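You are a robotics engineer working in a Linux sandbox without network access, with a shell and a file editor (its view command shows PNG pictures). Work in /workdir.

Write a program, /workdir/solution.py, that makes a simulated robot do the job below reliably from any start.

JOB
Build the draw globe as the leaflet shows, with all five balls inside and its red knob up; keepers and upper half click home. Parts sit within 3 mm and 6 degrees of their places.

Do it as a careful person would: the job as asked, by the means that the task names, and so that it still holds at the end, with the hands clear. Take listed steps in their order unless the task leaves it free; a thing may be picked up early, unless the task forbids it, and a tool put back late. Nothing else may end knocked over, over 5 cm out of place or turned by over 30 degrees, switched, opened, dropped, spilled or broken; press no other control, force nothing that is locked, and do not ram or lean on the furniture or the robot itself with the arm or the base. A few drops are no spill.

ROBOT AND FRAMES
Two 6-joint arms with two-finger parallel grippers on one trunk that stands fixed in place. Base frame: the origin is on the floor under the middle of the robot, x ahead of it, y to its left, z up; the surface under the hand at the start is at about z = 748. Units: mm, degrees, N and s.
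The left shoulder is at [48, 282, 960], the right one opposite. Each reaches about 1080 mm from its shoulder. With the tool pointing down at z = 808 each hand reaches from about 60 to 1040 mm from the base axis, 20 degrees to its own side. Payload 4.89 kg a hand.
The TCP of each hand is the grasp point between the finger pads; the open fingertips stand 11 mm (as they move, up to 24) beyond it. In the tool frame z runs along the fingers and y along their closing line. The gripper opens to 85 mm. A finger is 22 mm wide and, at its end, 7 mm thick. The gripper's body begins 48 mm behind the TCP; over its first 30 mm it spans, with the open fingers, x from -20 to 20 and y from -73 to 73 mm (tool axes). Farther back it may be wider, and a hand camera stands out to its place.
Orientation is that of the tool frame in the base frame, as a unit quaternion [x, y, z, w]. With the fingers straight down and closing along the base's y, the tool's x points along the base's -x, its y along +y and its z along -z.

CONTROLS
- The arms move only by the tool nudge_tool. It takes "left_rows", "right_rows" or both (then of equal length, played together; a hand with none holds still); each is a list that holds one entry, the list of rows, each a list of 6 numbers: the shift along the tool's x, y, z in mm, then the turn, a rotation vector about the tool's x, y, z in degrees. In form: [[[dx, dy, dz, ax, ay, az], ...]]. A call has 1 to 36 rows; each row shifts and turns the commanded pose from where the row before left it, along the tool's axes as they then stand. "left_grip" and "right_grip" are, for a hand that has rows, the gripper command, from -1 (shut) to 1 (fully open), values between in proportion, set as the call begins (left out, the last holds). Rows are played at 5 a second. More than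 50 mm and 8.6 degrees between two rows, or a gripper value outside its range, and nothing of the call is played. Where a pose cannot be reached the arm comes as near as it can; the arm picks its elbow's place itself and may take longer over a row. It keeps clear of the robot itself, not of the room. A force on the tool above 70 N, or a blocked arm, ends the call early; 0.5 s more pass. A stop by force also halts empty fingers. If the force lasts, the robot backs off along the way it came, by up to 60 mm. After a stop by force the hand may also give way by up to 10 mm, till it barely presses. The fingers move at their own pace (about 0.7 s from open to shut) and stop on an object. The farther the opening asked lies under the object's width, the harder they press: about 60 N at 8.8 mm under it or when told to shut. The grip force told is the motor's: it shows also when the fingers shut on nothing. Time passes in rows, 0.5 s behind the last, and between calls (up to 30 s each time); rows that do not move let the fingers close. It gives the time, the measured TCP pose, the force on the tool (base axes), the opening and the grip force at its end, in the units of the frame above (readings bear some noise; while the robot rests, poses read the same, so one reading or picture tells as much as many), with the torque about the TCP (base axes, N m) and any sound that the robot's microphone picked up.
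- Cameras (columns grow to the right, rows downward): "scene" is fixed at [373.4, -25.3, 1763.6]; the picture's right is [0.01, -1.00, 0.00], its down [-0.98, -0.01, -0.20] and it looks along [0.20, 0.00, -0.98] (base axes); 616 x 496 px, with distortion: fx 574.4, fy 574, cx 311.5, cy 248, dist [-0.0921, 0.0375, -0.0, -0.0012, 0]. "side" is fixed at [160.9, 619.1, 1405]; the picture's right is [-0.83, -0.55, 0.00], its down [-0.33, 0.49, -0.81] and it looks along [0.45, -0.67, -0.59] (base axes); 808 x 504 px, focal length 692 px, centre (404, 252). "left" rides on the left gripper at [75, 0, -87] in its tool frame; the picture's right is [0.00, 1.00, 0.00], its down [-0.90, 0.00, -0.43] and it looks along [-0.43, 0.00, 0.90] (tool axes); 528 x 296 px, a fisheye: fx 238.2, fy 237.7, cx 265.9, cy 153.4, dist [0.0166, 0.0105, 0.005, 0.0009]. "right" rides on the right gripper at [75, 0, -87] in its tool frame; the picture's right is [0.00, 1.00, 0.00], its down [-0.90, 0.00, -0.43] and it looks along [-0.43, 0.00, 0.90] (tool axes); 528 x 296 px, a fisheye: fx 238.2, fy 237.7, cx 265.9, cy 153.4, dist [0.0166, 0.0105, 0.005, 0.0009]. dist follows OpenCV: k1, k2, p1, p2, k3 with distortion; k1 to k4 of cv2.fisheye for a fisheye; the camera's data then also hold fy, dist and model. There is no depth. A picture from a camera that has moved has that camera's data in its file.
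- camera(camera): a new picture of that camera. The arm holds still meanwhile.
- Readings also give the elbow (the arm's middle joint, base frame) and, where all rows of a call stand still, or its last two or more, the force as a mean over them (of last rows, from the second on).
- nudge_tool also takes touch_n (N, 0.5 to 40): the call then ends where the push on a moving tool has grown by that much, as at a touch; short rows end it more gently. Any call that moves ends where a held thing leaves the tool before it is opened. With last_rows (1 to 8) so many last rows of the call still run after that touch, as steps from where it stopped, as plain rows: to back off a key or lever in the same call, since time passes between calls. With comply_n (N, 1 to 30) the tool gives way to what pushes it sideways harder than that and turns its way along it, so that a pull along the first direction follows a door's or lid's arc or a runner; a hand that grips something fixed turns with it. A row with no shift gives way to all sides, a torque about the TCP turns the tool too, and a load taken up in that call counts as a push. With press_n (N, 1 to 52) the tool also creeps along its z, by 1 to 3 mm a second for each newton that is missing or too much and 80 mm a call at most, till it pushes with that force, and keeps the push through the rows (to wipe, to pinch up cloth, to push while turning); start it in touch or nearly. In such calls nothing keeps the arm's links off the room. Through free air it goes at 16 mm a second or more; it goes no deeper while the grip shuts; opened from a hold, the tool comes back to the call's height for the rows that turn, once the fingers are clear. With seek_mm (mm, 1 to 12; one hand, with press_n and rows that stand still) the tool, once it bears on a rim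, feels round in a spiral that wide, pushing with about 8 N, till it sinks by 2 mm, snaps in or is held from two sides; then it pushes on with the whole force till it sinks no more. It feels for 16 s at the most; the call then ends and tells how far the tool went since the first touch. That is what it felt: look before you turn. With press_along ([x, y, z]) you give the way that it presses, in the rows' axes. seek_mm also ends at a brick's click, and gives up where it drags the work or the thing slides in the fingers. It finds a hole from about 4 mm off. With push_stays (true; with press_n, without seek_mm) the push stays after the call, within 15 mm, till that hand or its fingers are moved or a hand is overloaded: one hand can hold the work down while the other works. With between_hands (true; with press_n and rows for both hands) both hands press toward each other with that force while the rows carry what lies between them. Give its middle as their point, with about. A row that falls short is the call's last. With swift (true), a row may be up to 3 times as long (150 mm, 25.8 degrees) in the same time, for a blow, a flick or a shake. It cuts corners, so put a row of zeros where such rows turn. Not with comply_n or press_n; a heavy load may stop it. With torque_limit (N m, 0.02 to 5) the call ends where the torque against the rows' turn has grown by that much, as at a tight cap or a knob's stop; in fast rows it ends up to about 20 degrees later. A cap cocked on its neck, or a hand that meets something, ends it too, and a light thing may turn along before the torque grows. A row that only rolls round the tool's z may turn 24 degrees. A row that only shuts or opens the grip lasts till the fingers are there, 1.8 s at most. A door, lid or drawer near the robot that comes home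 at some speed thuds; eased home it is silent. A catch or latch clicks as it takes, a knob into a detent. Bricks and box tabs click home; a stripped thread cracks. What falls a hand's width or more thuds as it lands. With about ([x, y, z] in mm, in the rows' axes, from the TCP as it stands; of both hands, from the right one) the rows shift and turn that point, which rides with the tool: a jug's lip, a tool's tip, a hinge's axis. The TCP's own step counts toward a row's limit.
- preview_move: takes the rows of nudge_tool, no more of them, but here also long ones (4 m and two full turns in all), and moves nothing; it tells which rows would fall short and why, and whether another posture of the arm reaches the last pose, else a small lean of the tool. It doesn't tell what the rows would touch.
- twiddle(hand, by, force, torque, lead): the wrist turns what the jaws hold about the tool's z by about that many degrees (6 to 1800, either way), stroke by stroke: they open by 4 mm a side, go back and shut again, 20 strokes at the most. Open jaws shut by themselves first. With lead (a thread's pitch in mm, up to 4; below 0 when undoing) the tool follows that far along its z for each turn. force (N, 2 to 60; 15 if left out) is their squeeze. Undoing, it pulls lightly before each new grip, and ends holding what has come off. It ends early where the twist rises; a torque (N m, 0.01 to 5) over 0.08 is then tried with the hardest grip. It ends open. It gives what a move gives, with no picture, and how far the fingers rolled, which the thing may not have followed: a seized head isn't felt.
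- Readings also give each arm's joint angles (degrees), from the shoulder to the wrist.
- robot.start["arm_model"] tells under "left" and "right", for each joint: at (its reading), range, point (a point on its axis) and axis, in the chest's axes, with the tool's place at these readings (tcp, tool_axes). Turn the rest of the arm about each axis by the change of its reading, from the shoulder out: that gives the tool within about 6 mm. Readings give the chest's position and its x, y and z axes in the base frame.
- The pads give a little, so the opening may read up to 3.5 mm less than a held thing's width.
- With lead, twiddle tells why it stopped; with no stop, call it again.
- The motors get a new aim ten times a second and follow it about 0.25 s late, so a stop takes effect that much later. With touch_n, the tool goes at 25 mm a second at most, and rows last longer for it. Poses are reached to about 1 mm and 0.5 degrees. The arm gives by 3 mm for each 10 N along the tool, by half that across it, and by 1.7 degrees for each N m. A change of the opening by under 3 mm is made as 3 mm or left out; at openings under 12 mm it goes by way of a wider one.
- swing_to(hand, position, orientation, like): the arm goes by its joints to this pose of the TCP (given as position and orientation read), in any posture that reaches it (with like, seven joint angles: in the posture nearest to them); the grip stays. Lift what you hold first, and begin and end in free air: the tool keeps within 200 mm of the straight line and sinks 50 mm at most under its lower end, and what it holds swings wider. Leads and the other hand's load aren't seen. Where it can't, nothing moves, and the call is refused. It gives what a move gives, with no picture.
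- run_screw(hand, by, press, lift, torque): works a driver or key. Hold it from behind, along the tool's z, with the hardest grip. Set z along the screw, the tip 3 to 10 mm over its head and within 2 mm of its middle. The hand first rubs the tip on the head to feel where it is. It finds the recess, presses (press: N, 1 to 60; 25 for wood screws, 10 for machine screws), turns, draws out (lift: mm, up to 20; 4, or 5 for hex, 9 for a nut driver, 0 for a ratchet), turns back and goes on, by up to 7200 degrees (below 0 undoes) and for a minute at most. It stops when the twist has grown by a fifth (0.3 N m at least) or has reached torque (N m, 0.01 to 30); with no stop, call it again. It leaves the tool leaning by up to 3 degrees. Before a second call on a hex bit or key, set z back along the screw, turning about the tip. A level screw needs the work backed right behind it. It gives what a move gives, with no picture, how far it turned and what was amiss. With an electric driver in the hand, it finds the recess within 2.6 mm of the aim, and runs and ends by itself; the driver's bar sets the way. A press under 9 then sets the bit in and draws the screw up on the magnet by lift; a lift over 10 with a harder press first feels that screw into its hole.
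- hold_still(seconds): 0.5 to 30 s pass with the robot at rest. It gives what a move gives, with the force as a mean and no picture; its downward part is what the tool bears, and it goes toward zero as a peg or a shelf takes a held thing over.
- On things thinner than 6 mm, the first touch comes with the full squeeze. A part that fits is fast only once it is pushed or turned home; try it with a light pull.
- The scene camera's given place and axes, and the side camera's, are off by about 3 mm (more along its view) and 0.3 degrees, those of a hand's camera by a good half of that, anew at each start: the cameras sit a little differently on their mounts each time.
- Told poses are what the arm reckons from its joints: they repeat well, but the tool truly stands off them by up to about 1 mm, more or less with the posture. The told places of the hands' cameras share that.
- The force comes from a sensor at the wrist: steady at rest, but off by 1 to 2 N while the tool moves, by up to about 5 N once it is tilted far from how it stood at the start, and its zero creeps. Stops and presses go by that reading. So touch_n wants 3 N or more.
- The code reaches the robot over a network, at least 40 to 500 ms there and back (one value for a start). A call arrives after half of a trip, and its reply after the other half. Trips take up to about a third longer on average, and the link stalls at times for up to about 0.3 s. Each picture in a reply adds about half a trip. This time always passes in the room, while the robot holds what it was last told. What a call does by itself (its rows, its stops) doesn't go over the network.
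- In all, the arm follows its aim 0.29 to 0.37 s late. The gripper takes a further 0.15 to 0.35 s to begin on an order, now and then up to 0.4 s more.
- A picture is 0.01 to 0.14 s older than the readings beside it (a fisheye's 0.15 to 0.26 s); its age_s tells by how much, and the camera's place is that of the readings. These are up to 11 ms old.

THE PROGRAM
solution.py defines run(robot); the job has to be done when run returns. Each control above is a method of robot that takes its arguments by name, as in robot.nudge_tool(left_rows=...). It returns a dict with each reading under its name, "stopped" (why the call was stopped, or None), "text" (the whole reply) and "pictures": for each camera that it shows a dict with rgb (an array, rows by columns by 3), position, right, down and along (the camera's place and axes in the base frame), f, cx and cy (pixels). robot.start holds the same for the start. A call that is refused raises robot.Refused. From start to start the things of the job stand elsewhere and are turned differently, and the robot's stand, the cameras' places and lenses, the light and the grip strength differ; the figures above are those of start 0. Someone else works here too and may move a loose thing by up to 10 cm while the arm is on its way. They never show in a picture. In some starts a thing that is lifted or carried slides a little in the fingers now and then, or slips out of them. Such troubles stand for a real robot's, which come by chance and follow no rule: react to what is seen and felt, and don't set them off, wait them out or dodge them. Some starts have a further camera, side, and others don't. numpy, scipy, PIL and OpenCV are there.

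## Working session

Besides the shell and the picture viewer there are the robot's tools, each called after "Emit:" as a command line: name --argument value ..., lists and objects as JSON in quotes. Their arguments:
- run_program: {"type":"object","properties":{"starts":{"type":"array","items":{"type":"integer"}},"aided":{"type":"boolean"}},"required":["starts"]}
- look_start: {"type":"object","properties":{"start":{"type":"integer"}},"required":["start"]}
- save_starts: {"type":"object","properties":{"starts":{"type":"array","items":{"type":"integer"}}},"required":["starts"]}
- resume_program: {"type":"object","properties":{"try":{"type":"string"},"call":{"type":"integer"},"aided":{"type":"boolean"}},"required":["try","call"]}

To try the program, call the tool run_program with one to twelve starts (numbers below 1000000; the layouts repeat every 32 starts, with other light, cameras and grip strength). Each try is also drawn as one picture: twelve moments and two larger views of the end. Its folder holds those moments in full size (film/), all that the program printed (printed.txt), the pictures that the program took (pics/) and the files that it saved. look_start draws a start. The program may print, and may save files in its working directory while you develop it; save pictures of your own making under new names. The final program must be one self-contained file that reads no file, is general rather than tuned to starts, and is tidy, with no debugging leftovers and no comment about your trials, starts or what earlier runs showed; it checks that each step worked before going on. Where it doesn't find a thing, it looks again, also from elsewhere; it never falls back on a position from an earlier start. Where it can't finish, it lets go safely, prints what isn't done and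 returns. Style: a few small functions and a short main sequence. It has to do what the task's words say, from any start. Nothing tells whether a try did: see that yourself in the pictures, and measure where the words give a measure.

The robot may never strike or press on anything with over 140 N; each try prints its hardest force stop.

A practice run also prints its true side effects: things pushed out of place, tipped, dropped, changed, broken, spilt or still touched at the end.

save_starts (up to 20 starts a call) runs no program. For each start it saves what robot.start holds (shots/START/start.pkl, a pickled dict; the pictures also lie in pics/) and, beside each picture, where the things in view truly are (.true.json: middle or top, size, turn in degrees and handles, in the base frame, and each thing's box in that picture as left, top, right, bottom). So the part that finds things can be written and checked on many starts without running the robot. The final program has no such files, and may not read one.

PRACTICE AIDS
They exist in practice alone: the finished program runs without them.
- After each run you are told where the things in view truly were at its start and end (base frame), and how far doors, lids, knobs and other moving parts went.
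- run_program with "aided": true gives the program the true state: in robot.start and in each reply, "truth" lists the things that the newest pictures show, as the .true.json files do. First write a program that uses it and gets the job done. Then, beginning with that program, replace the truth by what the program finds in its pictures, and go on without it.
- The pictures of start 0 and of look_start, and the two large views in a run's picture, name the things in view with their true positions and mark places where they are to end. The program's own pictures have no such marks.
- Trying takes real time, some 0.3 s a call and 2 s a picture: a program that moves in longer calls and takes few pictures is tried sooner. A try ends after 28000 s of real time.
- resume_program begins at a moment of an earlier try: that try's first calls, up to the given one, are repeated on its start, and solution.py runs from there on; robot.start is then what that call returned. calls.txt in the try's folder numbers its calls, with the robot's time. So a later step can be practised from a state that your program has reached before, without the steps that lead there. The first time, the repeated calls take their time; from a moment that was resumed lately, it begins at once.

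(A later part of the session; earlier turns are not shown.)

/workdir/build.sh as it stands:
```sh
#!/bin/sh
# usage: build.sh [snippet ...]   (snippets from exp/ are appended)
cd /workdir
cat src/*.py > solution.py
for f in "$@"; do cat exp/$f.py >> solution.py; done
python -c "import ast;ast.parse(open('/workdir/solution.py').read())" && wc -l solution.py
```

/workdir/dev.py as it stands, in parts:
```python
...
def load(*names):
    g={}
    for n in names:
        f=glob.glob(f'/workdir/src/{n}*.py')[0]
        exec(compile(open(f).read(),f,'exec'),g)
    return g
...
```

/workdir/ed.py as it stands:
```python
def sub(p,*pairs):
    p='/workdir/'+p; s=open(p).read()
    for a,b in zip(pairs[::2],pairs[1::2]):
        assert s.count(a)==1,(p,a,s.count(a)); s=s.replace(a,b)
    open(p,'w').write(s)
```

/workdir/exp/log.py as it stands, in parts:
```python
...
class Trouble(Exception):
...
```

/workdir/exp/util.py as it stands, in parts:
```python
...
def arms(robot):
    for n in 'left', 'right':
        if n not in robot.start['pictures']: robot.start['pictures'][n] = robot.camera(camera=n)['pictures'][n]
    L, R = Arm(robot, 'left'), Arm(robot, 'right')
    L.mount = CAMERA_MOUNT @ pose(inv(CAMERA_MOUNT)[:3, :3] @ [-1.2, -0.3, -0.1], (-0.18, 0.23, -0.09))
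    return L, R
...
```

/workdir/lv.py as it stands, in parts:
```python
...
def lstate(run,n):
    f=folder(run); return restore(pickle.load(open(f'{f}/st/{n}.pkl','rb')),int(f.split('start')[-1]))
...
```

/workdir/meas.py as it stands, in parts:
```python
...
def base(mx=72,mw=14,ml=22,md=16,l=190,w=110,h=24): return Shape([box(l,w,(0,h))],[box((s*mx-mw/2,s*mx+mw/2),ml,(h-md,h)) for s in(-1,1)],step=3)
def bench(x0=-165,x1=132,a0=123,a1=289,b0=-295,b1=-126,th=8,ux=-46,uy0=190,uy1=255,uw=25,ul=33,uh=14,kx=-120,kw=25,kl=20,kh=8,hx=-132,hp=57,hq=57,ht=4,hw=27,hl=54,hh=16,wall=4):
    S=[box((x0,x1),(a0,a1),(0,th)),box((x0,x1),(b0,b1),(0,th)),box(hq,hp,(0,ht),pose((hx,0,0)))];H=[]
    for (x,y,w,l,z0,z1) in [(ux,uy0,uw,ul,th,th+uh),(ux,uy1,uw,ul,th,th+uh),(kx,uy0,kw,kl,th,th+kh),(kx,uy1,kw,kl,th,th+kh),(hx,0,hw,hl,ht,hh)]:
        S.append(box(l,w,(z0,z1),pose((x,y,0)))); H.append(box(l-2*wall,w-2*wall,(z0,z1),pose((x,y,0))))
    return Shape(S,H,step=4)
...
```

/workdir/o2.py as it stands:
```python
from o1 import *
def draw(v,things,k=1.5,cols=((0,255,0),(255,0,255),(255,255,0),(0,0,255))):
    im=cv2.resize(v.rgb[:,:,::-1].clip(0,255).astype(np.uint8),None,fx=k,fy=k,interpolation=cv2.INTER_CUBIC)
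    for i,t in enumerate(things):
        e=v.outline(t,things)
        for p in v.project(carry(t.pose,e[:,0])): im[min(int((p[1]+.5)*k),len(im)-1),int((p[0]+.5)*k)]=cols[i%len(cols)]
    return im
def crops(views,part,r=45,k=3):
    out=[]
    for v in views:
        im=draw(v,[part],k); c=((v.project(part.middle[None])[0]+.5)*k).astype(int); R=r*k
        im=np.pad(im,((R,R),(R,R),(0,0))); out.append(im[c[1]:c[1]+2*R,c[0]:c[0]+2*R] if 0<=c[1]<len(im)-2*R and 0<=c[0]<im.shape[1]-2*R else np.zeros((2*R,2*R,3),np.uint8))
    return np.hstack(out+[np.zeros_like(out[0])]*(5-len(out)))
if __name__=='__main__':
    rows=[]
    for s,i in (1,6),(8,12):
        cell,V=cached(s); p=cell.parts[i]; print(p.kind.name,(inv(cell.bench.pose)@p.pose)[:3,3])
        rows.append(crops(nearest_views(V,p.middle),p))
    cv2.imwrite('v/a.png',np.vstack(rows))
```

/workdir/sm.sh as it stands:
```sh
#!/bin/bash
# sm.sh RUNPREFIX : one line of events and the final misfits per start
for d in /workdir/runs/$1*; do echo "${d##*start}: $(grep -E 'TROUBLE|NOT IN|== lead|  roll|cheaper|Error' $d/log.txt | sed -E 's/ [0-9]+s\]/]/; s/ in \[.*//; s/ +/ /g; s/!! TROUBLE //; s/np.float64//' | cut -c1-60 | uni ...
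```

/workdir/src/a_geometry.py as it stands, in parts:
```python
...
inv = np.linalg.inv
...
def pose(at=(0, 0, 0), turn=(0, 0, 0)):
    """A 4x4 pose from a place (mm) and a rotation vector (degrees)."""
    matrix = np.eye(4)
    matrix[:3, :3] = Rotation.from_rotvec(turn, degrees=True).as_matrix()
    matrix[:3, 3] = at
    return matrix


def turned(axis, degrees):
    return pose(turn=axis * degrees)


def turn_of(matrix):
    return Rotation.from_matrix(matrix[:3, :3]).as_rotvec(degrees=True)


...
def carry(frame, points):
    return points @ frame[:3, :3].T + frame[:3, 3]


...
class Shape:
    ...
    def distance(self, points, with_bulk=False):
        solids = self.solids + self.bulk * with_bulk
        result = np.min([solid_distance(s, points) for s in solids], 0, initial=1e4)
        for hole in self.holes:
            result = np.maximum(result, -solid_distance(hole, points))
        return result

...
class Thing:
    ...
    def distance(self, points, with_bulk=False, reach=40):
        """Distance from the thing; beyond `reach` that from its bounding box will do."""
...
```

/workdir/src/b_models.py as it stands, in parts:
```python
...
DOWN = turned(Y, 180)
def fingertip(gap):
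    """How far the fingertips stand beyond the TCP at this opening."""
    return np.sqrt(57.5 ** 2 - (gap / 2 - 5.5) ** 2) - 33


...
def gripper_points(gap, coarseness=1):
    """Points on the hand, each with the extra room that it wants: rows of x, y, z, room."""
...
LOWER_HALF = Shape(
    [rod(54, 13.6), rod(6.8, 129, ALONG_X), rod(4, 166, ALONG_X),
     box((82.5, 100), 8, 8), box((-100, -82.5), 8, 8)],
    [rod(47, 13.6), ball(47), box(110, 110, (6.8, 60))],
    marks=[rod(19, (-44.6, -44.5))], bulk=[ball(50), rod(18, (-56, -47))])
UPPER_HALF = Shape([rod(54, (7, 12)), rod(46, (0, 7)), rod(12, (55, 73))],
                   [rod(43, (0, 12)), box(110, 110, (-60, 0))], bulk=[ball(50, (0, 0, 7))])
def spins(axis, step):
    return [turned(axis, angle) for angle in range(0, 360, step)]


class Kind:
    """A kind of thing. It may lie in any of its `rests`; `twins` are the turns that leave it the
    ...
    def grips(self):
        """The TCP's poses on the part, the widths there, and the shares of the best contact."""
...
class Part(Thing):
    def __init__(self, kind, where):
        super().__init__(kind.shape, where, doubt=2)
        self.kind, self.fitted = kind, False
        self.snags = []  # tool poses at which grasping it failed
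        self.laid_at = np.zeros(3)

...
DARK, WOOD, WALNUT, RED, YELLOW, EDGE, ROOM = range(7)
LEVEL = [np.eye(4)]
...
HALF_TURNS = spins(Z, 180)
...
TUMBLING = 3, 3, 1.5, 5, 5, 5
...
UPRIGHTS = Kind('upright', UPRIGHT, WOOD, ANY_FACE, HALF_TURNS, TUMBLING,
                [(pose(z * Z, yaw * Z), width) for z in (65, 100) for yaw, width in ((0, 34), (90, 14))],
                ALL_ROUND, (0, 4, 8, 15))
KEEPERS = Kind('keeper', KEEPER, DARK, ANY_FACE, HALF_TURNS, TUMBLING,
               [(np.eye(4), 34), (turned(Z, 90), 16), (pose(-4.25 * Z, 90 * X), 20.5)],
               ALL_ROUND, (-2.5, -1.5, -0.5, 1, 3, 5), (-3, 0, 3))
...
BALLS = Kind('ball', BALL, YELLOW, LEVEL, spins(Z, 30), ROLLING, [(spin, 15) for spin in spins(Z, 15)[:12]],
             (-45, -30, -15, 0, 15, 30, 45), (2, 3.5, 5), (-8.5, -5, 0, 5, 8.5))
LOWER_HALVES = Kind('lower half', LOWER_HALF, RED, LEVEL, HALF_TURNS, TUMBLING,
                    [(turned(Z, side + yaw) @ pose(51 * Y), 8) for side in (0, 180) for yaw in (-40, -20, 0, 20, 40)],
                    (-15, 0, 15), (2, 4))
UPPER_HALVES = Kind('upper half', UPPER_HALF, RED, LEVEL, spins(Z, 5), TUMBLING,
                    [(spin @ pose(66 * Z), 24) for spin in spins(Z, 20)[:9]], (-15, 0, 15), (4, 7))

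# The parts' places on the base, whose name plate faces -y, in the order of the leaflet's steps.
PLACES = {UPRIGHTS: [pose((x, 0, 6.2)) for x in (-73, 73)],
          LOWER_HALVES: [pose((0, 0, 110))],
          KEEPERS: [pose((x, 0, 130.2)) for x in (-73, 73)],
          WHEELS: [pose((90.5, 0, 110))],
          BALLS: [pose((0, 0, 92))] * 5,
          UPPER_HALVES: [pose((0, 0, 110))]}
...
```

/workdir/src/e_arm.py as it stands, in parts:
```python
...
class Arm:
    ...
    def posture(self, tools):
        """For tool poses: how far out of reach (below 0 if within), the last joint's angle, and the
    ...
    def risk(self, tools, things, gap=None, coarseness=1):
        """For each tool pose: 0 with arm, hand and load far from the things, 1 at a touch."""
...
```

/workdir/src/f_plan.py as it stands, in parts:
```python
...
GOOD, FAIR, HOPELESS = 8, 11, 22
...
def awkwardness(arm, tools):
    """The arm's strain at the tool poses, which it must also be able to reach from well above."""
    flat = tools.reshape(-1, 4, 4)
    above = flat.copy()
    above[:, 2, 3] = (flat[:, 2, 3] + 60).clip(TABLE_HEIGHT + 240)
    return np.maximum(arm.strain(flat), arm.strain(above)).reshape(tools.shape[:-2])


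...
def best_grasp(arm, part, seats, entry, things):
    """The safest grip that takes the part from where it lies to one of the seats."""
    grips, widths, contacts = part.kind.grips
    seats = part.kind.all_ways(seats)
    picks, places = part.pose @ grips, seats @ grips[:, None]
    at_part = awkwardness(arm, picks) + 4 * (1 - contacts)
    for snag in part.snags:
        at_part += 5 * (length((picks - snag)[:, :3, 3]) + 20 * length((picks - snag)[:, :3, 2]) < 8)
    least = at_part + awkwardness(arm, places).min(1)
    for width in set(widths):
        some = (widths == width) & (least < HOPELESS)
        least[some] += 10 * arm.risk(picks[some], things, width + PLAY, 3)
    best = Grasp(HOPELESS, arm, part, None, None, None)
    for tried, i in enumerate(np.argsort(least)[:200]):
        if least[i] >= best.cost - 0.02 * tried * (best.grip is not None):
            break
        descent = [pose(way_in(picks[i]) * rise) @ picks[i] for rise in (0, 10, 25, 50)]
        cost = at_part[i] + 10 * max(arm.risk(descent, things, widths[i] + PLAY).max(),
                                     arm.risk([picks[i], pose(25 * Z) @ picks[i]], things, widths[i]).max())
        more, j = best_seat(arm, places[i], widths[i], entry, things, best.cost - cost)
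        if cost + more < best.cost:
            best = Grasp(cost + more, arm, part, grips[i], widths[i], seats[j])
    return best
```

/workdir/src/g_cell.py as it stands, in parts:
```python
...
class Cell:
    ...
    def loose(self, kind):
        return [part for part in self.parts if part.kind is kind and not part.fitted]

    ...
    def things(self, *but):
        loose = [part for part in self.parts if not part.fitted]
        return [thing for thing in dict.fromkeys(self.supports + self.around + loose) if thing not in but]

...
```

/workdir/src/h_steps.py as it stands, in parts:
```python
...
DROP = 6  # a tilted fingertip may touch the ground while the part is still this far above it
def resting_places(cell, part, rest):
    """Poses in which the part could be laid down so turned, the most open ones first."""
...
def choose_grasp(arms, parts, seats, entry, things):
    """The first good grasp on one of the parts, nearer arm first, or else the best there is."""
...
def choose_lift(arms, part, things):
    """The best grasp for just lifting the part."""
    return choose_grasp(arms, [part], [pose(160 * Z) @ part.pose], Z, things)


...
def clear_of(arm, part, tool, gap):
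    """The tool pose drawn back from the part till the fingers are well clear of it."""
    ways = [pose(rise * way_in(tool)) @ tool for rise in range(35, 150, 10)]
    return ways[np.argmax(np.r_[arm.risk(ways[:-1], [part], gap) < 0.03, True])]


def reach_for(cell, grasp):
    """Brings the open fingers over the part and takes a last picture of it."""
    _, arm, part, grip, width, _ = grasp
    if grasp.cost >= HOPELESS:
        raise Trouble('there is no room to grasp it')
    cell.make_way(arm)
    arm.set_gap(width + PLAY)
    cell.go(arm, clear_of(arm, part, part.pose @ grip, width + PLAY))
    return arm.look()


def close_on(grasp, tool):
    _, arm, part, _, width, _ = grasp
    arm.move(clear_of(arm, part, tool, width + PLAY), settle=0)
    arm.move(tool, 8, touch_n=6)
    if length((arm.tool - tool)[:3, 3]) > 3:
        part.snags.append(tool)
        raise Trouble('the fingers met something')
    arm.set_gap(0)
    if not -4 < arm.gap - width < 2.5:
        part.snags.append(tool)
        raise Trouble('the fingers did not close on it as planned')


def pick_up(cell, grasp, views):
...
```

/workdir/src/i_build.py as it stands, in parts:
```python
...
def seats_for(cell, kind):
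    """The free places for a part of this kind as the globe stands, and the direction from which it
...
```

View /workdir/v/a.png

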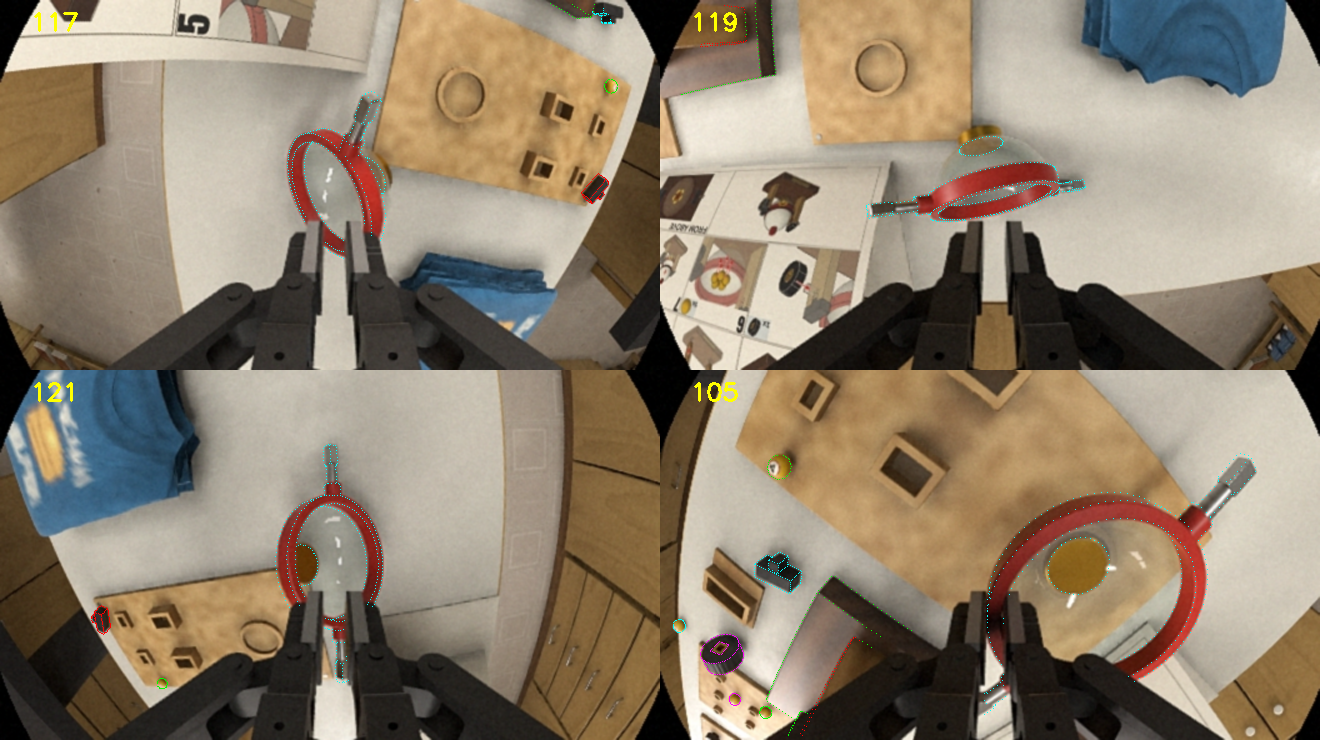

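```bash
cd /workdir && for d in runs/01[6-9]* runs/02*; do awk -v d=${d##*/} '/== /{k=$4" "$5} /slipped out|slid in the/{print d, k, $5,$6,$7}' $d/log.txt 2>/dev/null; done | awk '{print}' | sed 's/(real//' | column -c 200; ls -d runs/01[6-9]* runs/02* | wc -l
cat > r1.py <<'E'
from lv import *
c=lstate('022_start57',121); p=c.loose(LOWER_HALVES)[0]
print(p.pose.round(2), (inv(c.bench.pose)@p.pose)[:3,3])
for yaws,angles,depths in [((-40,-20,0,20,40),(-15,0,15),(2,4)),((-60,-40,-20,0,20,40,60),range(-45,46,15),(2,4)),((-65,-45,-20,0,20,45,65),range(-60,61,15),(0,2,4))]:
    K=Kind('lower half', LOWER_HALF, RED, LEVEL, HALF_TURNS, TUMBLING,[(turned(Z, side + yaw) @ pose(51 * Y), 8) for side in (0, 180) for yaw in yaws],angles,depths)
    q=Part(K,p.pose); print(len(K.grips[0]))
    seats,e=seats_for(c,LOWER_HALVES); th=c.things(p)
    for nm,s in (('seat',seats),('lift',[pose(160*Z)@p.pose])):
      for a in c.arms:
        t=time.time(); gr=best_grasp(a,q,s,Z,th); 
        print(nm,a.name,round(gr.cost,1), gr.grip is not None and (gr.grip[:3,3],gr.grip[:3,2], (p.pose@gr.grip)[:3,2]), round(time.time()-t,1))
    c0=lstate('022_start57',92); p0=c0.loose(LOWER_HALVES)[0]; gr=best_grasp(c0.arms[0],Part(K,p0.pose),seats,Z,c0.things(p0)); print('normal',gr.cost,gr.grip[:3,3],gr.grip[:3,2])
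E
python r1.py
```

```text
55
[[ -0.1    0.66   0.75 858.99]
 [ -0.88  -0.41   0.24 289.12]
 [  0.46  -0.63   0.62 791.01]
 [  0.     0.     0.     1.  ]] [168.22 310.91  51.01]
120
seat left 22 False 0.0
seat right 22 False 0.0
lift left 22 False 0.0
lift right 22 False 0.0
normal 2.0796146033570187e-05 [-32.78  39.07  20.48] [ 0.  0. -1.]
168
seat left 22 False 0.0
seat right 22 False 0.0
lift left 22 False 0.0
lift right 22 False 0.0
normal 2.0796146033570187e-05 [-32.78  39.07  20.48] [ 0.  0. -1.]
308
seat left 22 False 0.0
seat right 22 False 0.0
lift left 22 False 0.0
lift right 22 False 0.0
normal 1.5004810828332357e-05 [-36.06  36.06  20.48] [ 0.  0. -1.]bash: column: command not found
```

```bash
cd /workdir && for d in runs/01[6-9]* runs/02*; do awk -v d=${d##*/} '/== /{k=$4} /slipped out|slid in the/{printf "%s:%s:%s ", d, k, $6}' $d/log.txt 2>/dev/null; done | sed 's/_start/_/g'; echo
cat > r1.py <<'E'
from lv import *
c=lstate('022_start57',121); p=c.loose(LOWER_HALVES)[0]; a=c.arms[0]; th=c.things(p)
for yaw in (-65,-45,-20,0,20,45,65):
  for side in (0,180):
    row=[]
    for angle in range(-60,61,15):
        frame=turned(Z, side + yaw) @ pose(51 * Y); best=None
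        for flip in HALF_TURNS:
            grip=frame@DOWN@turned(Y,angle)@pose((0,0,2-fingertip(8)))@flip
            clear=p.shape.distance(carry(grip, gripper_points(16)[::3, :3]), True).min()
            T=(p.pose@grip)[None]; s=awkwardness(a,T)[0]; r=a.risk(T,th,18)[0]
            if best is None or s<best[0]: best=(s,r,clear,np.degrees(np.arccos(-T[0,2,2])),a.posture(T)[0][0])
        row.append('%4.1f/%3.1f/%4.1f/%2.0f/%4.2f'%best)
    print(f'{side+yaw:4d}',' '.join(row[::2]))
E
python r1.py
```

```text
018_0:ball:slipped 018_9:keeper:slipped 019_7:keeper:slipped 019_7:hand:slipped 020_43:keeper:slid 020_45:keeper:slipped 021_34:hand:slipped 021_36:ball:slipped 021_45:hand:slid 021_48:ball:slipped 021_51:upright:slipped 022_57:lower:slipped 022_58:upright:slid 022_59:keeper:slipped 022_66:upright:slid 022_82:upright:slipped 022_82:hand:slid 022_82:hand:slid 
 -65  inf/131.9/-3.0/111/0.38  inf/50.9/ 0.8/81/0.31  inf/7.2/ 2.4/52/0.18  inf/2.0/ 0.8/23/0.05  0.0/0.0/-3.0/12/-0.15
 115  0.0/0.0/-3.0/12/-0.20  inf/0.0/ 0.8/23/-0.02  inf/5.9/ 2.4/52/0.15  inf/11.1/ 0.8/81/0.28  inf/137.8/-3.0/111/0.34
 -45  inf/138.6/-3.0/111/0.36  inf/50.9/ 0.8/81/0.30  inf/7.7/ 2.4/52/0.19  inf/9.7/ 0.8/22/0.05  0.0/0.2/-3.0/11/-0.09
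 135  0.0/0.0/-3.0/11/-0.17  inf/0.0/ 0.8/22/-0.01  inf/5.5/ 2.4/52/0.14  inf/9.8/ 0.8/81/0.25  inf/128.8/-3.0/111/0.30
 -20  inf/129.1/-3.0/105/0.29  inf/49.0/ 0.8/78/0.26  inf/8.0/ 2.4/52/0.20  inf/45.7/ 0.8/30/0.11  inf/30.8/-3.0/29/0.00
 160  0.2/0.0/-3.0/29/-0.09  inf/1.2/ 0.8/30/0.03  inf/5.1/ 2.4/52/0.13  inf/7.6/ 0.8/78/0.19  inf/73.6/-3.0/105/0.22
   0  inf/90.4/-3.0/95/0.21  inf/47.4/ 0.8/72/0.22  inf/8.3/ 2.4/52/0.20  inf/59.1/ 0.8/40/0.16  inf/91.3/-3.0/45/0.09
 180  inf/0.5/-3.0/45/-0.00  inf/11.6/ 0.8/40/0.08  inf/5.0/ 2.4/52/0.12  inf/5.5/ 0.8/72/0.14  inf/15.9/-3.0/95/0.13
  20  inf/43.0/-3.0/83/0.10  inf/21.4/ 0.8/65/0.16  inf/12.5/ 2.4/52/0.20  inf/59.1/ 0.8/50/0.21  inf/173.5/-3.0/60/0.18
 200  inf/67.0/-3.0/60/0.10  inf/44.4/ 0.8/50/0.13  inf/5.1/ 2.4/52/0.13  inf/3.2/ 0.8/65/0.08  inf/0.7/-3.0/83/0.02
  45  2.7/16.0/-3.0/65/-0.05  inf/9.0/ 0.8/53/0.09  inf/12.5/ 2.4/52/0.19  inf/39.5/ 0.8/62/0.26  inf/165.0/-3.0/78/0.28
 225  inf/166.8/-3.0/78/0.23  inf/61.1/ 0.8/62/0.20  inf/6.0/ 2.4/52/0.14  inf/0.9/ 0.8/53/0.02  2.7/0.1/-3.0/65/-0.13
  65  1.0/1.9/-3.0/50/-0.13  inf/1.5/ 0.8/43/0.04  inf/8.9/ 2.4/52/0.18  inf/23.9/ 0.8/70/0.28  inf/149.6/-3.0/91/0.33
 245  inf/169.2/-3.0/91/0.30  inf/69.0/ 0.8/70/0.25  inf/7.1/ 2.4/52/0.15  inf/0.0/ 0.8/43/-0.01  1.0/0.0/-3.0/50/-0.19
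```

```bash
cd /workdir && cp -r src src_bak7 && python - <<'E'
from ed import sub
sub('src/b_models.py', '''                    [(turned(Z, side + yaw) @ pose(51 * Y), 8) for side in (0, 180) for yaw in (-40, -20, 0, 20, 40)],
                    (-15, 0, 15), (2, 4))
UPPER_HALVES = Kind('upper half', UPPER_HALF, RED, LEVEL, spins(Z, 5), TUMBLING,
                    [(spin @ pose(66 * Z), 24) for spin in spins(Z, 20)[:9]], (-15, 0, 15), (4, 7))
''', '''                    [(side @ turned(Z, yaw) @ pose(51 * Y), 8) for side in HALF_TURNS for yaw in range(-40, 41, 20)]
                    + [(side @ pose(67 * X, roll * X), 13.6) for side in HALF_TURNS for roll in range(-90, 91, 15)],
                    range(-30, 31, 15), (2, 4))
UPPER_HALVES = Kind('upper half', UPPER_HALF, RED, [turned(X, 128), *LEVEL], spins(Z, 5), TUMBLING,
                    [(spin @ pose(66 * Z), 24) for spin in spins(Z, 20)[:9]], range(-75, 76, 15), (1, 4, 7), (-3, 0, 3))
''')
E
./build.sh; cat > r1.py <<'E'
from lv import *
for K in LOWER_HALVES,UPPER_HALVES:
    t=time.time(); G,W,C=K.grips; print(len(G),time.time()-t)
    ang=np.degrees(np.arccos(-G[:,2,2])).round()
    for w in set(W):
        print(w,[(int(a),int(((ang==a)&(W==w)).sum()),round(C[(ang==a)&(W==w)].max(),2)) for a in sorted(set(ang[W==w]))])
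c0=lstate('022_start57',92); seats,e=seats_for(c0,LOWER_HALVES); p0=c0.loose(LOWER_HALVES)[0]; gr=best_grasp(c0.arms[0],p0,seats,Z,c0.things(p0)); print('normal',gr.cost,gr.grip[:3,3],gr.grip[:3,2])
p0=c0.loose(UPPER_HALVES)[0]; gr=choose_lift(c0.arms,p0,c0.things(p0)); print('normal',gr.cost,gr.grip[:3,3],gr.grip[:3,2])
E
python r1.py; V=1 python o6.py 022_start57:121
```

```text
1708 solution.py
464 0.2696385383605957
8.0 [(0, 40, np.float64(1.0)), (15, 80, np.float64(0.96))]
13.6 [(0, 8, np.float64(0.49)), (15, 32, np.float64(0.49)), (21, 24, np.float64(0.45)), (30, 24, np.float64(0.49)), (33, 32, np.float64(0.38)), (41, 16, np.float64(0.31)), (45, 16, np.float64(0.49)), (47, 16, np.float64(0.38)), (52, 16, np.float64(0.31)), (60, 16, np.float64(0.49)), (61, 16, np.float64(0.38)), (64, 16, np.float64(0.31)), (75, 16, np.float64(0.49)), (76, 16, np.float64(0.38)), (77, 16, np.float64(0.31)), (90, 64, np.float64(0.52))]
1638 0.5095398426055908
24 [(0, 162, np.float64(0.97)), (15, 324, np.float64(0.87)), (30, 324, np.float64(0.92)), (45, 324, np.float64(0.94)), (60, 288, np.float64(0.98)), (75, 216, np.float64(1.0))]
normal 2.0796146033570187e-05 [-32.78  39.07  20.48] [ 0.  0. -1.]
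normal 0.11972195793765135 [-0.   -0.   83.13] [ 0.  0. -1.]
   pick lower half left 2.9 13.6 [168.22 310.91  51.01] [ 0.46 -0.63  0.62]
022_start57:121   stopover lower half
   pick lower half left 0.0 8.0 [ 70. 270.  64.] [0. 0. 1.]
   pick keeper left 5.8 34.0 [-156.97  261.2    16.  ] [-1.  0. -0.]
   pick keeper left 1.9 20.5 [-91.18  61.12   8.  ] [-1. -0. -0.]
022_start57:121   stopover keeper
   pick keeper right 6.1 34.0 [-70. 220.  16.] [-1.  0.  0.]
   pick hand wheel right 0.3 43 [-119.34  -76.62   21.6 ] [0. 1. 0.]
   pick ball right 3.0 15 [  57.65 -329.42    7.5 ] [0. 0. 1.]
022_start57:121 TROUBLE the right arm has no clear way ['pick', 'pick_up', 'reach_for', 'go', 'route']
022_start57:121 done 1472 64 34s
```

```bash
cd /workdir && cat > r2.py <<'E'
from lv import *
c=lstate('022_start57',121)
(tl,hl),(tr,hr)=pickle.load(open('/tmp/fail.pkl','rb'))
a=c.arms[1]; a.tool=tr; print('tool',(inv(c.bench.pose)@tr).round(2), c.bench.pose.round(2))
b=min(c.loose(BALLS),key=lambda p:(inv(c.bench.pose)@p.pose)[1,3])
for k in PLACES:
    if k in (BALLS,UPPER_HALVES): continue
    for p,pl in zip([p for p in c.parts if p.kind is k],PLACES[k]): p.pose=c.base.pose@pl; p.fitted=True
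gr=choose_grasp(c.arms,[b],*seats_for(c,BALLS),c.things()); print(gr.cost,gr.arm.name,(inv(c.bench.pose)@b.pose@gr.grip).round(2))
a.reading=dict(a.reading); a.reading['right_finger_gap']=25
goal=clear_of(a,b,b.pose@gr.grip,25); th=c.things()
for h in range(0,200,20):
    T=pose(h*Z)@goal; print(h,a.risk([T],th).round(2),[ (i,round(a.risk([T],[t])[0],2)) for i,t in enumerate(th) if a.risk([T],[t])[0]>.05])
E
python r2.py
```

```text
tool [[  -0.34   -0.94   -0.     43.72]
 [  -0.94    0.34   -0.   -368.24]
 [   0.      0.     -1.    164.2 ]
 [   0.      0.      0.      1.  ]] [[  1.     0.    -0.   689.34]
 [ -0.     1.    -0.   -21.01]
 [  0.     0.     1.   740.  ]
 [  0.     0.     0.     1.  ]]
3.961606298612484 right [[   0.22   -0.97    0.13   56.64]
 [  -0.84   -0.26   -0.48 -325.68]
 [   0.5    -0.     -0.87   31.21]
 [   0.      0.      0.      1.  ]]
0 [0.] []
20 [0.02] []
40 [0.09] [(11, np.float64(0.09))]
60 [0.86] [(11, np.float64(0.86))]
80 [0.01] []
100 [0.] []
120 [0.] []
140 [0.] []
160 [0.] []
180 [0.] []
```

```bash
cd /workdir && python - <<'E'
from ed import sub
sub('src/f_plan.py', "for rise in (0, 10, 25, 50)]", "for rise in (0, 10, 25, 50, 75, 100, 125)]")
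sub('src/h_steps.py', '''        raise Trouble('there is no room to grasp it')
''','''        raise Trouble('there is no room to grasp it')
    part.snags.append(part.pose @ grip)
''', '''        part.snags.append(tool)
        raise Trouble('the fingers met something')''', '''        raise Trouble('the fingers met something')''',
'''        part.snags.append(tool)
        raise Trouble('the fingers did not close on it as planned')
''', '''        raise Trouble('the fingers did not close on it as planned')
    part.snags.clear()
''')
sub('src/b_models.py', "# tool poses at which grasping it failed", "# tool poses at which grasping it was tried in vain")
E
./build.sh; V=1 python o6.py 022_start57:121; for l in $(seq 0 31); do f=$(for d in runs/0*; do s=${d##*start}; [ $((s%32)) = $l ] && [ -d $d/st ] && echo $d; done | tail -1); echo -n "$l:${f##*/} "; done
```

```text
1708 solution.py
   pick lower half left 2.9 13.6 [168.22 310.91  51.01] [ 0.46 -0.63  0.62]
022_start57:121   stopover lower half
   pick lower half left 0.0 8.0 [ 70. 270.  64.] [0. 0. 1.]
   pick keeper left 5.8 34.0 [-156.97  261.2    16.  ] [-1.  0. -0.]
   pick keeper left 1.9 20.5 [-91.18  61.12   8.  ] [-1. -0. -0.]
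022_start57:121   stopover keeper
   pick keeper right 6.1 34.0 [-70. 220.  16.] [-1.  0.  0.]
   pick hand wheel right 0.3 43 [-119.34  -76.62   21.6 ] [0. 1. 0.]
   pick ball right 5.4 15 [  57.65 -329.42    7.5 ] [0. 0. 1.]
   pick ball right 0.2 15 [ -97.88 -177.16   15.5 ] [0. 0. 1.]
   pick ball right 0.2 15 [ -53.86 -153.32   15.5 ] [0. 0. 1.]
   pick ball right 0.2 15 [-197.06 -123.85    7.5 ] [0. 0. 1.]
   pick ball left 0.2 15 [-117.78  141.23   15.5 ] [0. 0. 1.]
   pick upper half right 0.1 24 [  70.06 -224.47    8.  ] [-0. -0.  1.]
022_start57:121 done 2502 115 41s
0:019_start0 1:019_start1 2:022_start66 3:020_start35 4:021_start36 5:018_start5 6:020_start38 7:019_start7 8:020_start40 9:019_start9 10:020_start42 11:020_start43 12:020_start44 13:021_start45 14:019_start14 15:020_start47 16:021_start48 17:018_start17 18:022_start82 19:021_start51 20:021_start52 21:018_start21 22:021_start54 23:021_start55 24:020_start56 25:022_start57 26:022_start58 27:022_start59 28:022_start60 29:022_start61 30:022_start62 31:022_start63 
```

```bash
cd /workdir && head -c 300 p1.py p2.py p3.py p4.py p5.py o7.py o8.py o9.py | cut -c1-200; cat par.sh
L=""; for l in $(seq 0 31); do f=$(for d in runs/0*; do s=${d##*start}; [ $((s%32)) = $l ] && [ -d $d/st ] && echo $d; done | tail -1); n=$(ls $f/st | grep -E '^[0-9]+' | sort -n | head -1); L="$L ${f##*/}:${n%.pkl}"; done; echo $L > layouts.txt; echo $L | tr ' ' '\n' | OMP_NUM_THREADS=1 xargs -P2 -n4 python o6.py > /tmp/dry.txt 2>&1 &
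sleep 1
```

```text
==> p1.py <==
from lv import *
NAME = {'upright': 'forked upright', 'keeper': 'axle keeper', 'hand wheel': 'hand wheel', 'ball': 'number ball', 'lower half': 'lower globe half', 'upper half': 'upper globe half'}
np.set_printoptions(precision=1,suppress=True,linewidth=200)
def pairs(run):
    f=folder(run); prev=N
==> p2.py <==
from p1 import *
def slid(thing,before,after):
    spots,normals=before.edge_normals(inv(before.camera)@thing.pose,before.outline(thing))
    offsets,weights=before.nearest_edges(spots,normals,1.5)
    spots=spots+offsets[:,None]*normals; weights=weights*normals[:,1]**2
    sh=np.arange(-8,9)
    s=
==> p3.py <==
from lv import *
import time
np.set_printoptions(precision=1,suppress=True,linewidth=200)
cell,v=lview('020_start45',189); B=cell.bench.pose
part=cell.loose(KEEPERS)[0]; views=[lview('020_start45',n,cell)[1] for n in (185,187,189)]
print(relocate(cell,part,views)); t=time.time()
print('move',choose_
==> p4.py <==
from lv import *
np.set_printoptions(precision=2,suppress=True,linewidth=200)
for run in sys.argv[1:]:
    C=calls(run); cell,_=lview(run,min(n for n in C if n>40)); V=[lview(run,n,cell)[1] for n in C if n<=40]
    st=lstate(run,min(int(os.path.basename(x)[:-4]) for x in glob.glob(folder(run)+'/st/[
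==> p5.py <==
from lv import *
import copy,re
np.set_printoptions(precision=2,suppress=True,linewidth=200)
def tens(img,faint):
    a,d=(cv2.Scharr(img,-1,dx,1-dx,scale=1/32) for dx in (1,0))
    return np.stack([a*a,a*d,d*d,np.full_like(a,faint**2)],-1)
def variant(v,k):
    w=copy.copy(v); logs=np.log(v.rgb+8);
==> o7.py <==
from lv import *
import re
run=sys.argv[1]
for l in open(folder(run)+'/log.txt'):
    m=re.match(r'\[(\d+) .*like (pick_up|check_hold|insert) (\w+( \w+)?) (\S+) ',l)
    if not m: continue
    n=int(m[1]); cell,v=lview(run,n); th=cell.things()
    if m[2]=='insert': grp=cell.globe
    elif m[2]=='ch
==> o8.py <==
from lv import *
from o4 import assemble
rng=np.random.default_rng(int(sys.argv[1])); cell,V=cached(int(sys.argv[1])); assemble(cell,BALLS); bad=0; t0=time.time()
for arm in cell.arms:
    arm.reading=dict(arm.reading); arm.reading[arm.name+'_finger_gap']=40; P=[]
    while len(P)<60:
        T=pose
==> o9.py <==
from lv import *
def raw(v,c,r,k):
    im=np.pad(v.rgb[:,:,::-1].clip(0,255).astype(np.uint8),((r,r),(r,r),(0,0))); x,y=v.project(c[None])[0].round().astype(int).clip(0,(527,295))
    return cv2.resize(im[y:y+2*r,x:x+2*r],None,fx=k,fy=k,interpolation=cv2.INTER_CUBIC)
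if __name__=='__main__':
  rows=
#!/bin/bash
# par.sh script args... : splits args over two processes
s=$1; shift; a=(); b=(); i=0
for x in "$@"; do if (( i++ % 2 )); then b+=($x); else a+=($x); fi; done
export OMP_NUM_THREADS=1 OPENBLAS_NUM_THREADS=1
python $s ${a[@]} > /tmp/par_a.txt 2>&1 &
python $s ${b[@]} > /tmp/par_b.txt 2>&1
wait; cat /tmp/par_a.txt /tmp/par_b.txt
```

```bash
cd /workdir && sleep 560; cat /tmp/dry.txt | grep -v stopover | cut -c1-150
```

```text
019_start0:40 done 2554 118 17s
019_start1:40 done 2827 128 67s
022_start66:40 done 2587 118 22s
020_start35:63 done 2541 118 14s
021_start36:40 TROUBLE there is no room to grasp it ['fit_one', 'fetch', 'pick', 'pick_up', 'reach_for']
021_start36:40 done 1273 56 124s
018_start5:40 done 2771 126 50s
020_start40:40 done 2698 123 92s
019_start9:40 done 2633 123 20s
020_start38:40 done 2829 131 61s
019_start7:40 done 2695 128 52s
020_start44:40 done 2489 118 17s
020_start42:40 done 2568 123 75s
020_start43:40 done 2690 123 41s
021_start45:40 TROUBLE there is no room to grasp it ['fit_one', 'fetch', 'pick', 'pick_up', 'reach_for']
021_start45:40 done 1000 48 109s
021_start48:40 done 2847 128 71s
019_start14:40 done 2687 123 32s
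018_start17:40 done 2777 123 57s
020_start47:40 done 2860 128 47s
021_start52:63 done 2680 123 23s
018_start21:40 done 2602 126 32s
```

```bash
cd /workdir && sleep 200; tail -n +23 /tmp/dry.txt | grep -v stopover | cut -c1-150; for r in 021_start36 021_start45; do grep -m1 stock runs/$r/log.txt; done; grep -h stock runs/*start4/log.txt runs/*start13/log.txt runs/020_start45/log.txt runs/020_start36/log.txt| head; ./sm.sh 021_start45;  V=1 python o6.py 021_start45:40
```

```text
020_start42:40 done 2568 123 75s
020_start43:40 done 2690 123 41s
021_start45:40 TROUBLE there is no room to grasp it ['fit_one', 'fetch', 'pick', 'pick_up', 'reach_for']
021_start45:40 done 1000 48 109s
021_start48:40 done 2847 128 71s
019_start14:40 done 2687 123 32s
018_start17:40 done 2777 123 57s
020_start47:40 done 2860 128 47s
021_start52:63 done 2680 123 23s
018_start21:40 done 2602 126 32s
021_start54:40 done 2444 118 13s
022_start82:40 done 2628 123 88s
021_start55:40 done 2745 123 19s
021_start51:40 done 2773 129 50s
020_start56:40 done 2747 126 59s
022_start60:65 done 2519 118 36s
022_start57:40 done 2720 126 43s
022_start61:40 done 2884 128 60s
022_start58:40 done 2866 128 35s
022_start62:40 done 2680 123 40s
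[40 66s]   stock bas[33  0  0] upp[  56 -219    8] low[ 65 209  64] upr[-130  331    0] upr[-21 223   8] han[-171   56   22] kee[-84 233  16] kee[-19 127  16] bal[ -86 -181   16] bal[ -23 -258   15] bal[  97 -313    7] bal[-163  -94    8] bal[-116   37    8]
[40 77s]   stock bas[0 0 0] upp[  25 -206    8] low[ 66 208  65] upr[-110  282    8] upr[-147  171    8] han[-122  -64   22] kee[-75 -25   8] kee[-27 226  16] bal[-109 -212   16] bal[ -89 -144   15] bal[  41 -293   15] bal[-81  88   8] bal[-171  -55   10]
[40 76s]   stock bas[0 0 0] upp[  25 -206    8] low[ 66 208  64] upr[-111  282    8] upr[-147  171    8] han[-122  -63   22] kee[-75 -25   8] kee[-28 227  17] bal[-109 -212   15] bal[ -89 -144   13] bal[  41 -293   15] bal[-171  -55    8] bal[-110 -211   25]
45: [121] roll ((2.0321853035218416), array([ 8.3, -8.3, 0.0]));[136] cheaper 22.0 2.6;[183] cheaper 22.0 6.4;[247] it slid in the fingers;[457] == lead hand wheel [0.0 8.6 0.0];  real 1293s cpu 189s rss 386
   pick upright left 0.0 14 [-110.45  281.97    8.  ] [-0.  0.  1.]
   pick upright left 0.0 14 [-147.4   170.78    8.  ] [-0.  0.  1.]
   pick lower half left 0.0 8.0 [ 65.83 207.85  65.4 ] [-0.  0.  1.]
   pick keeper left 6.7 16.0 [-27.27 226.27  16.2 ] [-0.12 -0.   -0.99]
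021_start45:40   stopover keeper
   pick keeper left 22 None [  0.   190.    14.92] [ 0.12  0.   -0.99]
021_start45:40 TROUBLE there is no room to grasp it ['fit_one', 'fetch', 'pick', 'pick_up', 'reach_for']
021_start45:40 done 1000 48 116sgrep: runs/*start4/log.txt: No such file or directory
grep: runs/*start13/log.txt: No such file or directory
```

```bash
cd /workdir && cat > r3.py <<'E'
from lv import *
np.set_printoptions(precision=2,suppress=True,linewidth=200)
c=lstate('021_start45',40)
for k in (UPRIGHTS,LOWER_HALVES):
    for p,pl in zip([p for p in c.parts if p.kind is k],PLACES[k]): p.pose=c.base.pose@pl; p.fitted=True
p=c.loose(KEEPERS)[1]; print(inv(c.bench.pose)@p.pose); seats,e=seats_for(c,KEEPERS)
for where in p.pose, c.bench.pose@pose((0,190,14.92))@pose(turn=turn_of(inv(c.bench.pose)@p.pose)), c.bench.pose@pose((0,190,14))@turned(X,180):
    p.pose=where; t=time.time()
    l=choose_lift(c.arms,p,c.things()); print('lift',l.cost,l.width)
    th=c.things(p)
    pl=list(itertools.islice(resting_places(c,p,p.kind.rests[-1]),120))
    good=[q for q in pl if choose_grasp(c.arms,[Part(p.kind,q)],seats,e,th).cost<GOOD]; print(len(pl),len(good),time.time()-t)
    for i in range(0,len(good),8): gr=choose_grasp(c.arms,[p],pose(DROP*Z)@good[i:i+8],Z,th); print(i,gr.cost,gr.width)
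E
python r3.py; V=1 python o6.py 021_start36:40
```

```text
[[  0.88  -0.45  -0.11 -27.27]
 [ -0.45  -0.89   0.05 226.27]
 [ -0.12  -0.    -0.99  16.38]
 [  0.     0.     0.     1.  ]]
lift 6.4753109648341445 16.0
120 5 57.56168031692505
0 22 None
lift 2.52992188997207 34.0
120 7 65.19442534446716
0 6.62511236817165 34.0
lift 2.4726308595804745 34.0
120 5 68.7665913105011
0 6.423532754990079 34.0
   pick upright left 0.0 14 [-130.2   330.69    0.  ] [-0.  0.  1.]
   pick upright left 0.0 14 [-21.11 223.13   8.  ] [0. 0. 1.]
   pick lower half left 0.0 8.0 [ 64.98 208.65  64.24] [-0.  0.  1.]
   pick keeper right 6.1 34.0 [-84.01 233.23  16.  ] [-1.  0. -0.]
   pick keeper left 1.9 16.0 [-19.08 127.42  15.53] [-0.09  0.41 -0.91]
021_start36:40   stopover keeper
   pick keeper left 22 None [-80.   160.    21.09] [-0.09  0.41 -0.91]
021_start36:40 TROUBLE there is no room to grasp it ['fit_one', 'fetch', 'pick', 'pick_up', 'reach_for']
021_start36:40 done 1273 56 112s
```

```bash
cd /workdir && cat > r3.py <<'E'
from lv import *
np.set_printoptions(precision=1,suppress=True,linewidth=200)
c=lstate('021_start45',40)
for k in (UPRIGHTS,LOWER_HALVES):
    for p,pl in zip([p for p in c.parts if p.kind is k],PLACES[k]): p.pose=c.base.pose@pl; p.fitted=True
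p=c.loose(KEEPERS)[1]; seats,e=seats_for(c,KEEPERS)
p.pose=c.bench.pose@pose((0,190,14))@turned(X,180); th=c.things(p)
pl=list(itertools.islice(resting_places(c,p,p.kind.rests[-1]),64)); B=inv(c.bench.pose)
tl=lambda T:np.degrees(np.arccos(-T[2,2]))
for q in pl:
    t=time.time(); a=choose_grasp(c.arms,[Part(p.kind,q)],seats,e,th); t1=time.time(); b=choose_grasp(c.arms,[p],[pose(DROP*Z)@q],Z,th)
    print((B@q)[:3,3],round(np.degrees(np.arctan2(*(B@q)[1::-1,2]))),'next %.1f'%a.cost,'' if a.grip is None else '%d/%d'%(tl(q@a.grip),tl(a.seat@a.grip)),'first %.1f'%b.cost,'%.1f %.1f'%(t1-t,time.time()-t1),end=' | ')
E
python r3.py
```

```text
[  0. 190.  16.] 0 next 12.5 29/59 first 6.3 0.9 0.4 | [  0. 190.  16.] 45 next 7.3 59/29 first 22.0 0.6 0.9 | [  0. 190.  16.] 90 next 22.0  first 22.0 0.1 0.9 | [  0. 190.  16.] 135 next 21.2 14/74 first 7.0 0.4 0.1 | [  0. 190.  16.] 180 next 8.2 44/45 first 22.0 0.7 0.1 | [  0. 190.  16.] -135 next 21.1 14/74 first 6.0 0.5 0.1 | [  0. 190.  16.] -90 next 22.0  first 22.0 0.1 0.6 | [  0. 190.  16.] -45 next 8.4 44/44 first 22.0 0.6 0.7 | [-20. 220.  16.] 0 next 9.0 44/44 first 22.0 0.2 0.5 | [-20. 220.  16.] 45 next 22.0  first 7.9 0.2 0.2 | [-20. 220.  16.] 90 next 12.3 44/44 first 22.0 1.0 0.9 | [-20. 220.  16.] 135 next 22.0  first 22.0 0.2 0.4 | [-20. 220.  16.] 180 next 22.0  first 6.8 0.3 0.1 | [-20. 220.  16.] -135 next 18.2 44/45 first 22.0 0.6 0.5 | [-20. 220.  16.] -90 next 15.0 29/59 first 15.7 0.4 0.6 | [-20. 220.  16.] -45 next 22.0  first 22.0 0.1 0.7 | [ 20. 220.  16.] 0 next 12.5 29/59 first 22.0 0.5 0.3 | [ 20. 220.  16.] 45 next 21.3 14/74 first 6.8 0.4 0.2 | [ 20. 220.  16.] 90 next 9.4 44/44 first 22.0 0.5 0.9 | [ 20. 220.  16.] 135 next 8.2 44/44 first 6.6 0.6 0.1 | [ 20. 220.  16.] 180 next 8.4 44/45 first 22.0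 0.5 0.0 | [ 20. 220.  16.] -135 next 8.1 44/45 first 9.9 0.8 0.3 | [ 20. 220.  16.] -90 next 21.3 14/74 first 6.4 0.2 0.2 | [ 20. 220.  16.] -45 next 8.1 44/44 first 6.5 0.7 0.2 | [ 40. 190.  16.] 45 next 9.5 44/44 first 22.0 0.8 0.8 | [  0. 250.  16.] 0 next 12.5 29/59 first 22.0 0.5 0.3 | [  0. 250.  16.] 45 next 8.2 44/44 first 22.0 0.2 0.8 | [  0. 250.  16.] 90 next 22.0  first 22.0 0.1 0.8 | [  0. 250.  16.] 135 next 17.9 14/74 first 6.4 0.8 0.1 | [  0. 250.  16.] 180 next 8.2 44/45 first 22.0 0.5 0.1 | [  0. 250.  16.] -135 next 22.0  first 6.4 0.3 0.1 | [  0. 250.  16.] -90 next 22.0  first 22.0 0.1 0.6 | [  0. 250.  16.] -45 next 8.1 44/44 first 22.0 0.7 0.7 | [ 40. 250.  16.] 0 next 19.5 14/74 first 22.0 0.2 0.3 | [ 40. 250.  16.] 45 next 8.3 44/44 first 10.5 0.6 0.6 | [ 40. 250.  16.] 90 next 9.6 44/44 first 22.0 0.8 0.7 | [ 40. 250.  16.] 135 next 8.2 44/44 first 7.2 0.4 0.1 | [ 40. 250.  16.] 180 next 8.0 44/45 first 22.0 0.4 0.0 | [ 40. 250.  16.] -135 next 20.0 14/74 first 6.4 0.3 0.1 | [ 40. 250.  16.] -90 next 12.5 29/59 first 8.2 0.8 0.2 | [ 40. 250.  16.] -45 next 8.6 44/44 first 6.6 0.6 0.2 | [-70. 220.  16.] 0 next 22.0  first 6.3 0.2 0.4 | [-70. 220.  16.] 45 next 22.0  first 22.0 0.2 0.7 | [-70. 220.  16.] 90 next 12.2 44/44 first 22.0 1.0 0.9 | [-70. 220.  16.] 135 next 22.0  first 22.0 0.2 0.5 | [-70. 220.  16.] 180 next 7.8 59/30 first 22.0 0.4 0.2 | [-70. 220.  16.] -135 next 22.0  first 22.0 0.2 0.4 | [-70. 220.  16.] -90 next 14.9 29/59 first 15.6 1.1 0.6 | [-70. 220.  16.] -45 next 22.0  first 22.0 0.4 0.4 | [-90. 190.  16.] 0 next 8.1 44/44 first 6.0 0.3 0.1 | [-90. 190.  16.] 45 next 22.0  first 13.2 0.4 0.7 | [-90. 190.  16.] 90 next 22.0  first 22.0 0.0 0.8 | [-90. 190.  16.] 135 next 22.0  first 22.0 0.3 0.5 | [-90. 190.  16.] 180 next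 7.3 59/30 first 6.4 0.4 0.1 | [-90. 190.  16.] -135 next 22.0  first 22.0 0.5 0.5 | [-90. 190.  16.] -90 next 22.0  first 22.0 0.1 0.6 | [-90. 190.  16.] -45 next 22.0  first 13.2 0.2 0.6 | [ 20. 280.  16.] 90 next 14.1 29/59 first 22.0 0.7 0.6 | [ 20. 280.  16.] -90 next 12.5 29/59 first 22.0 1.1 0.6 | [ 60. 280.  16.] 90 next 14.1 29/59 first 6.6 0.7 0.2 | [ 60. 280.  16.] -90 next 8.1 44/45 first 22.0 0.8 0.6 | [-90. 250.  16.] 0 next 8.1 44/44 first 6.4 0.3 0.1 | [-90. 250.  16.] 45 next 19.0 14/74 first 16.2 0.7 0.7 | [-90. 250.  16.] 90 next 22.0  first 22.0 0.1 0.9 | 
```

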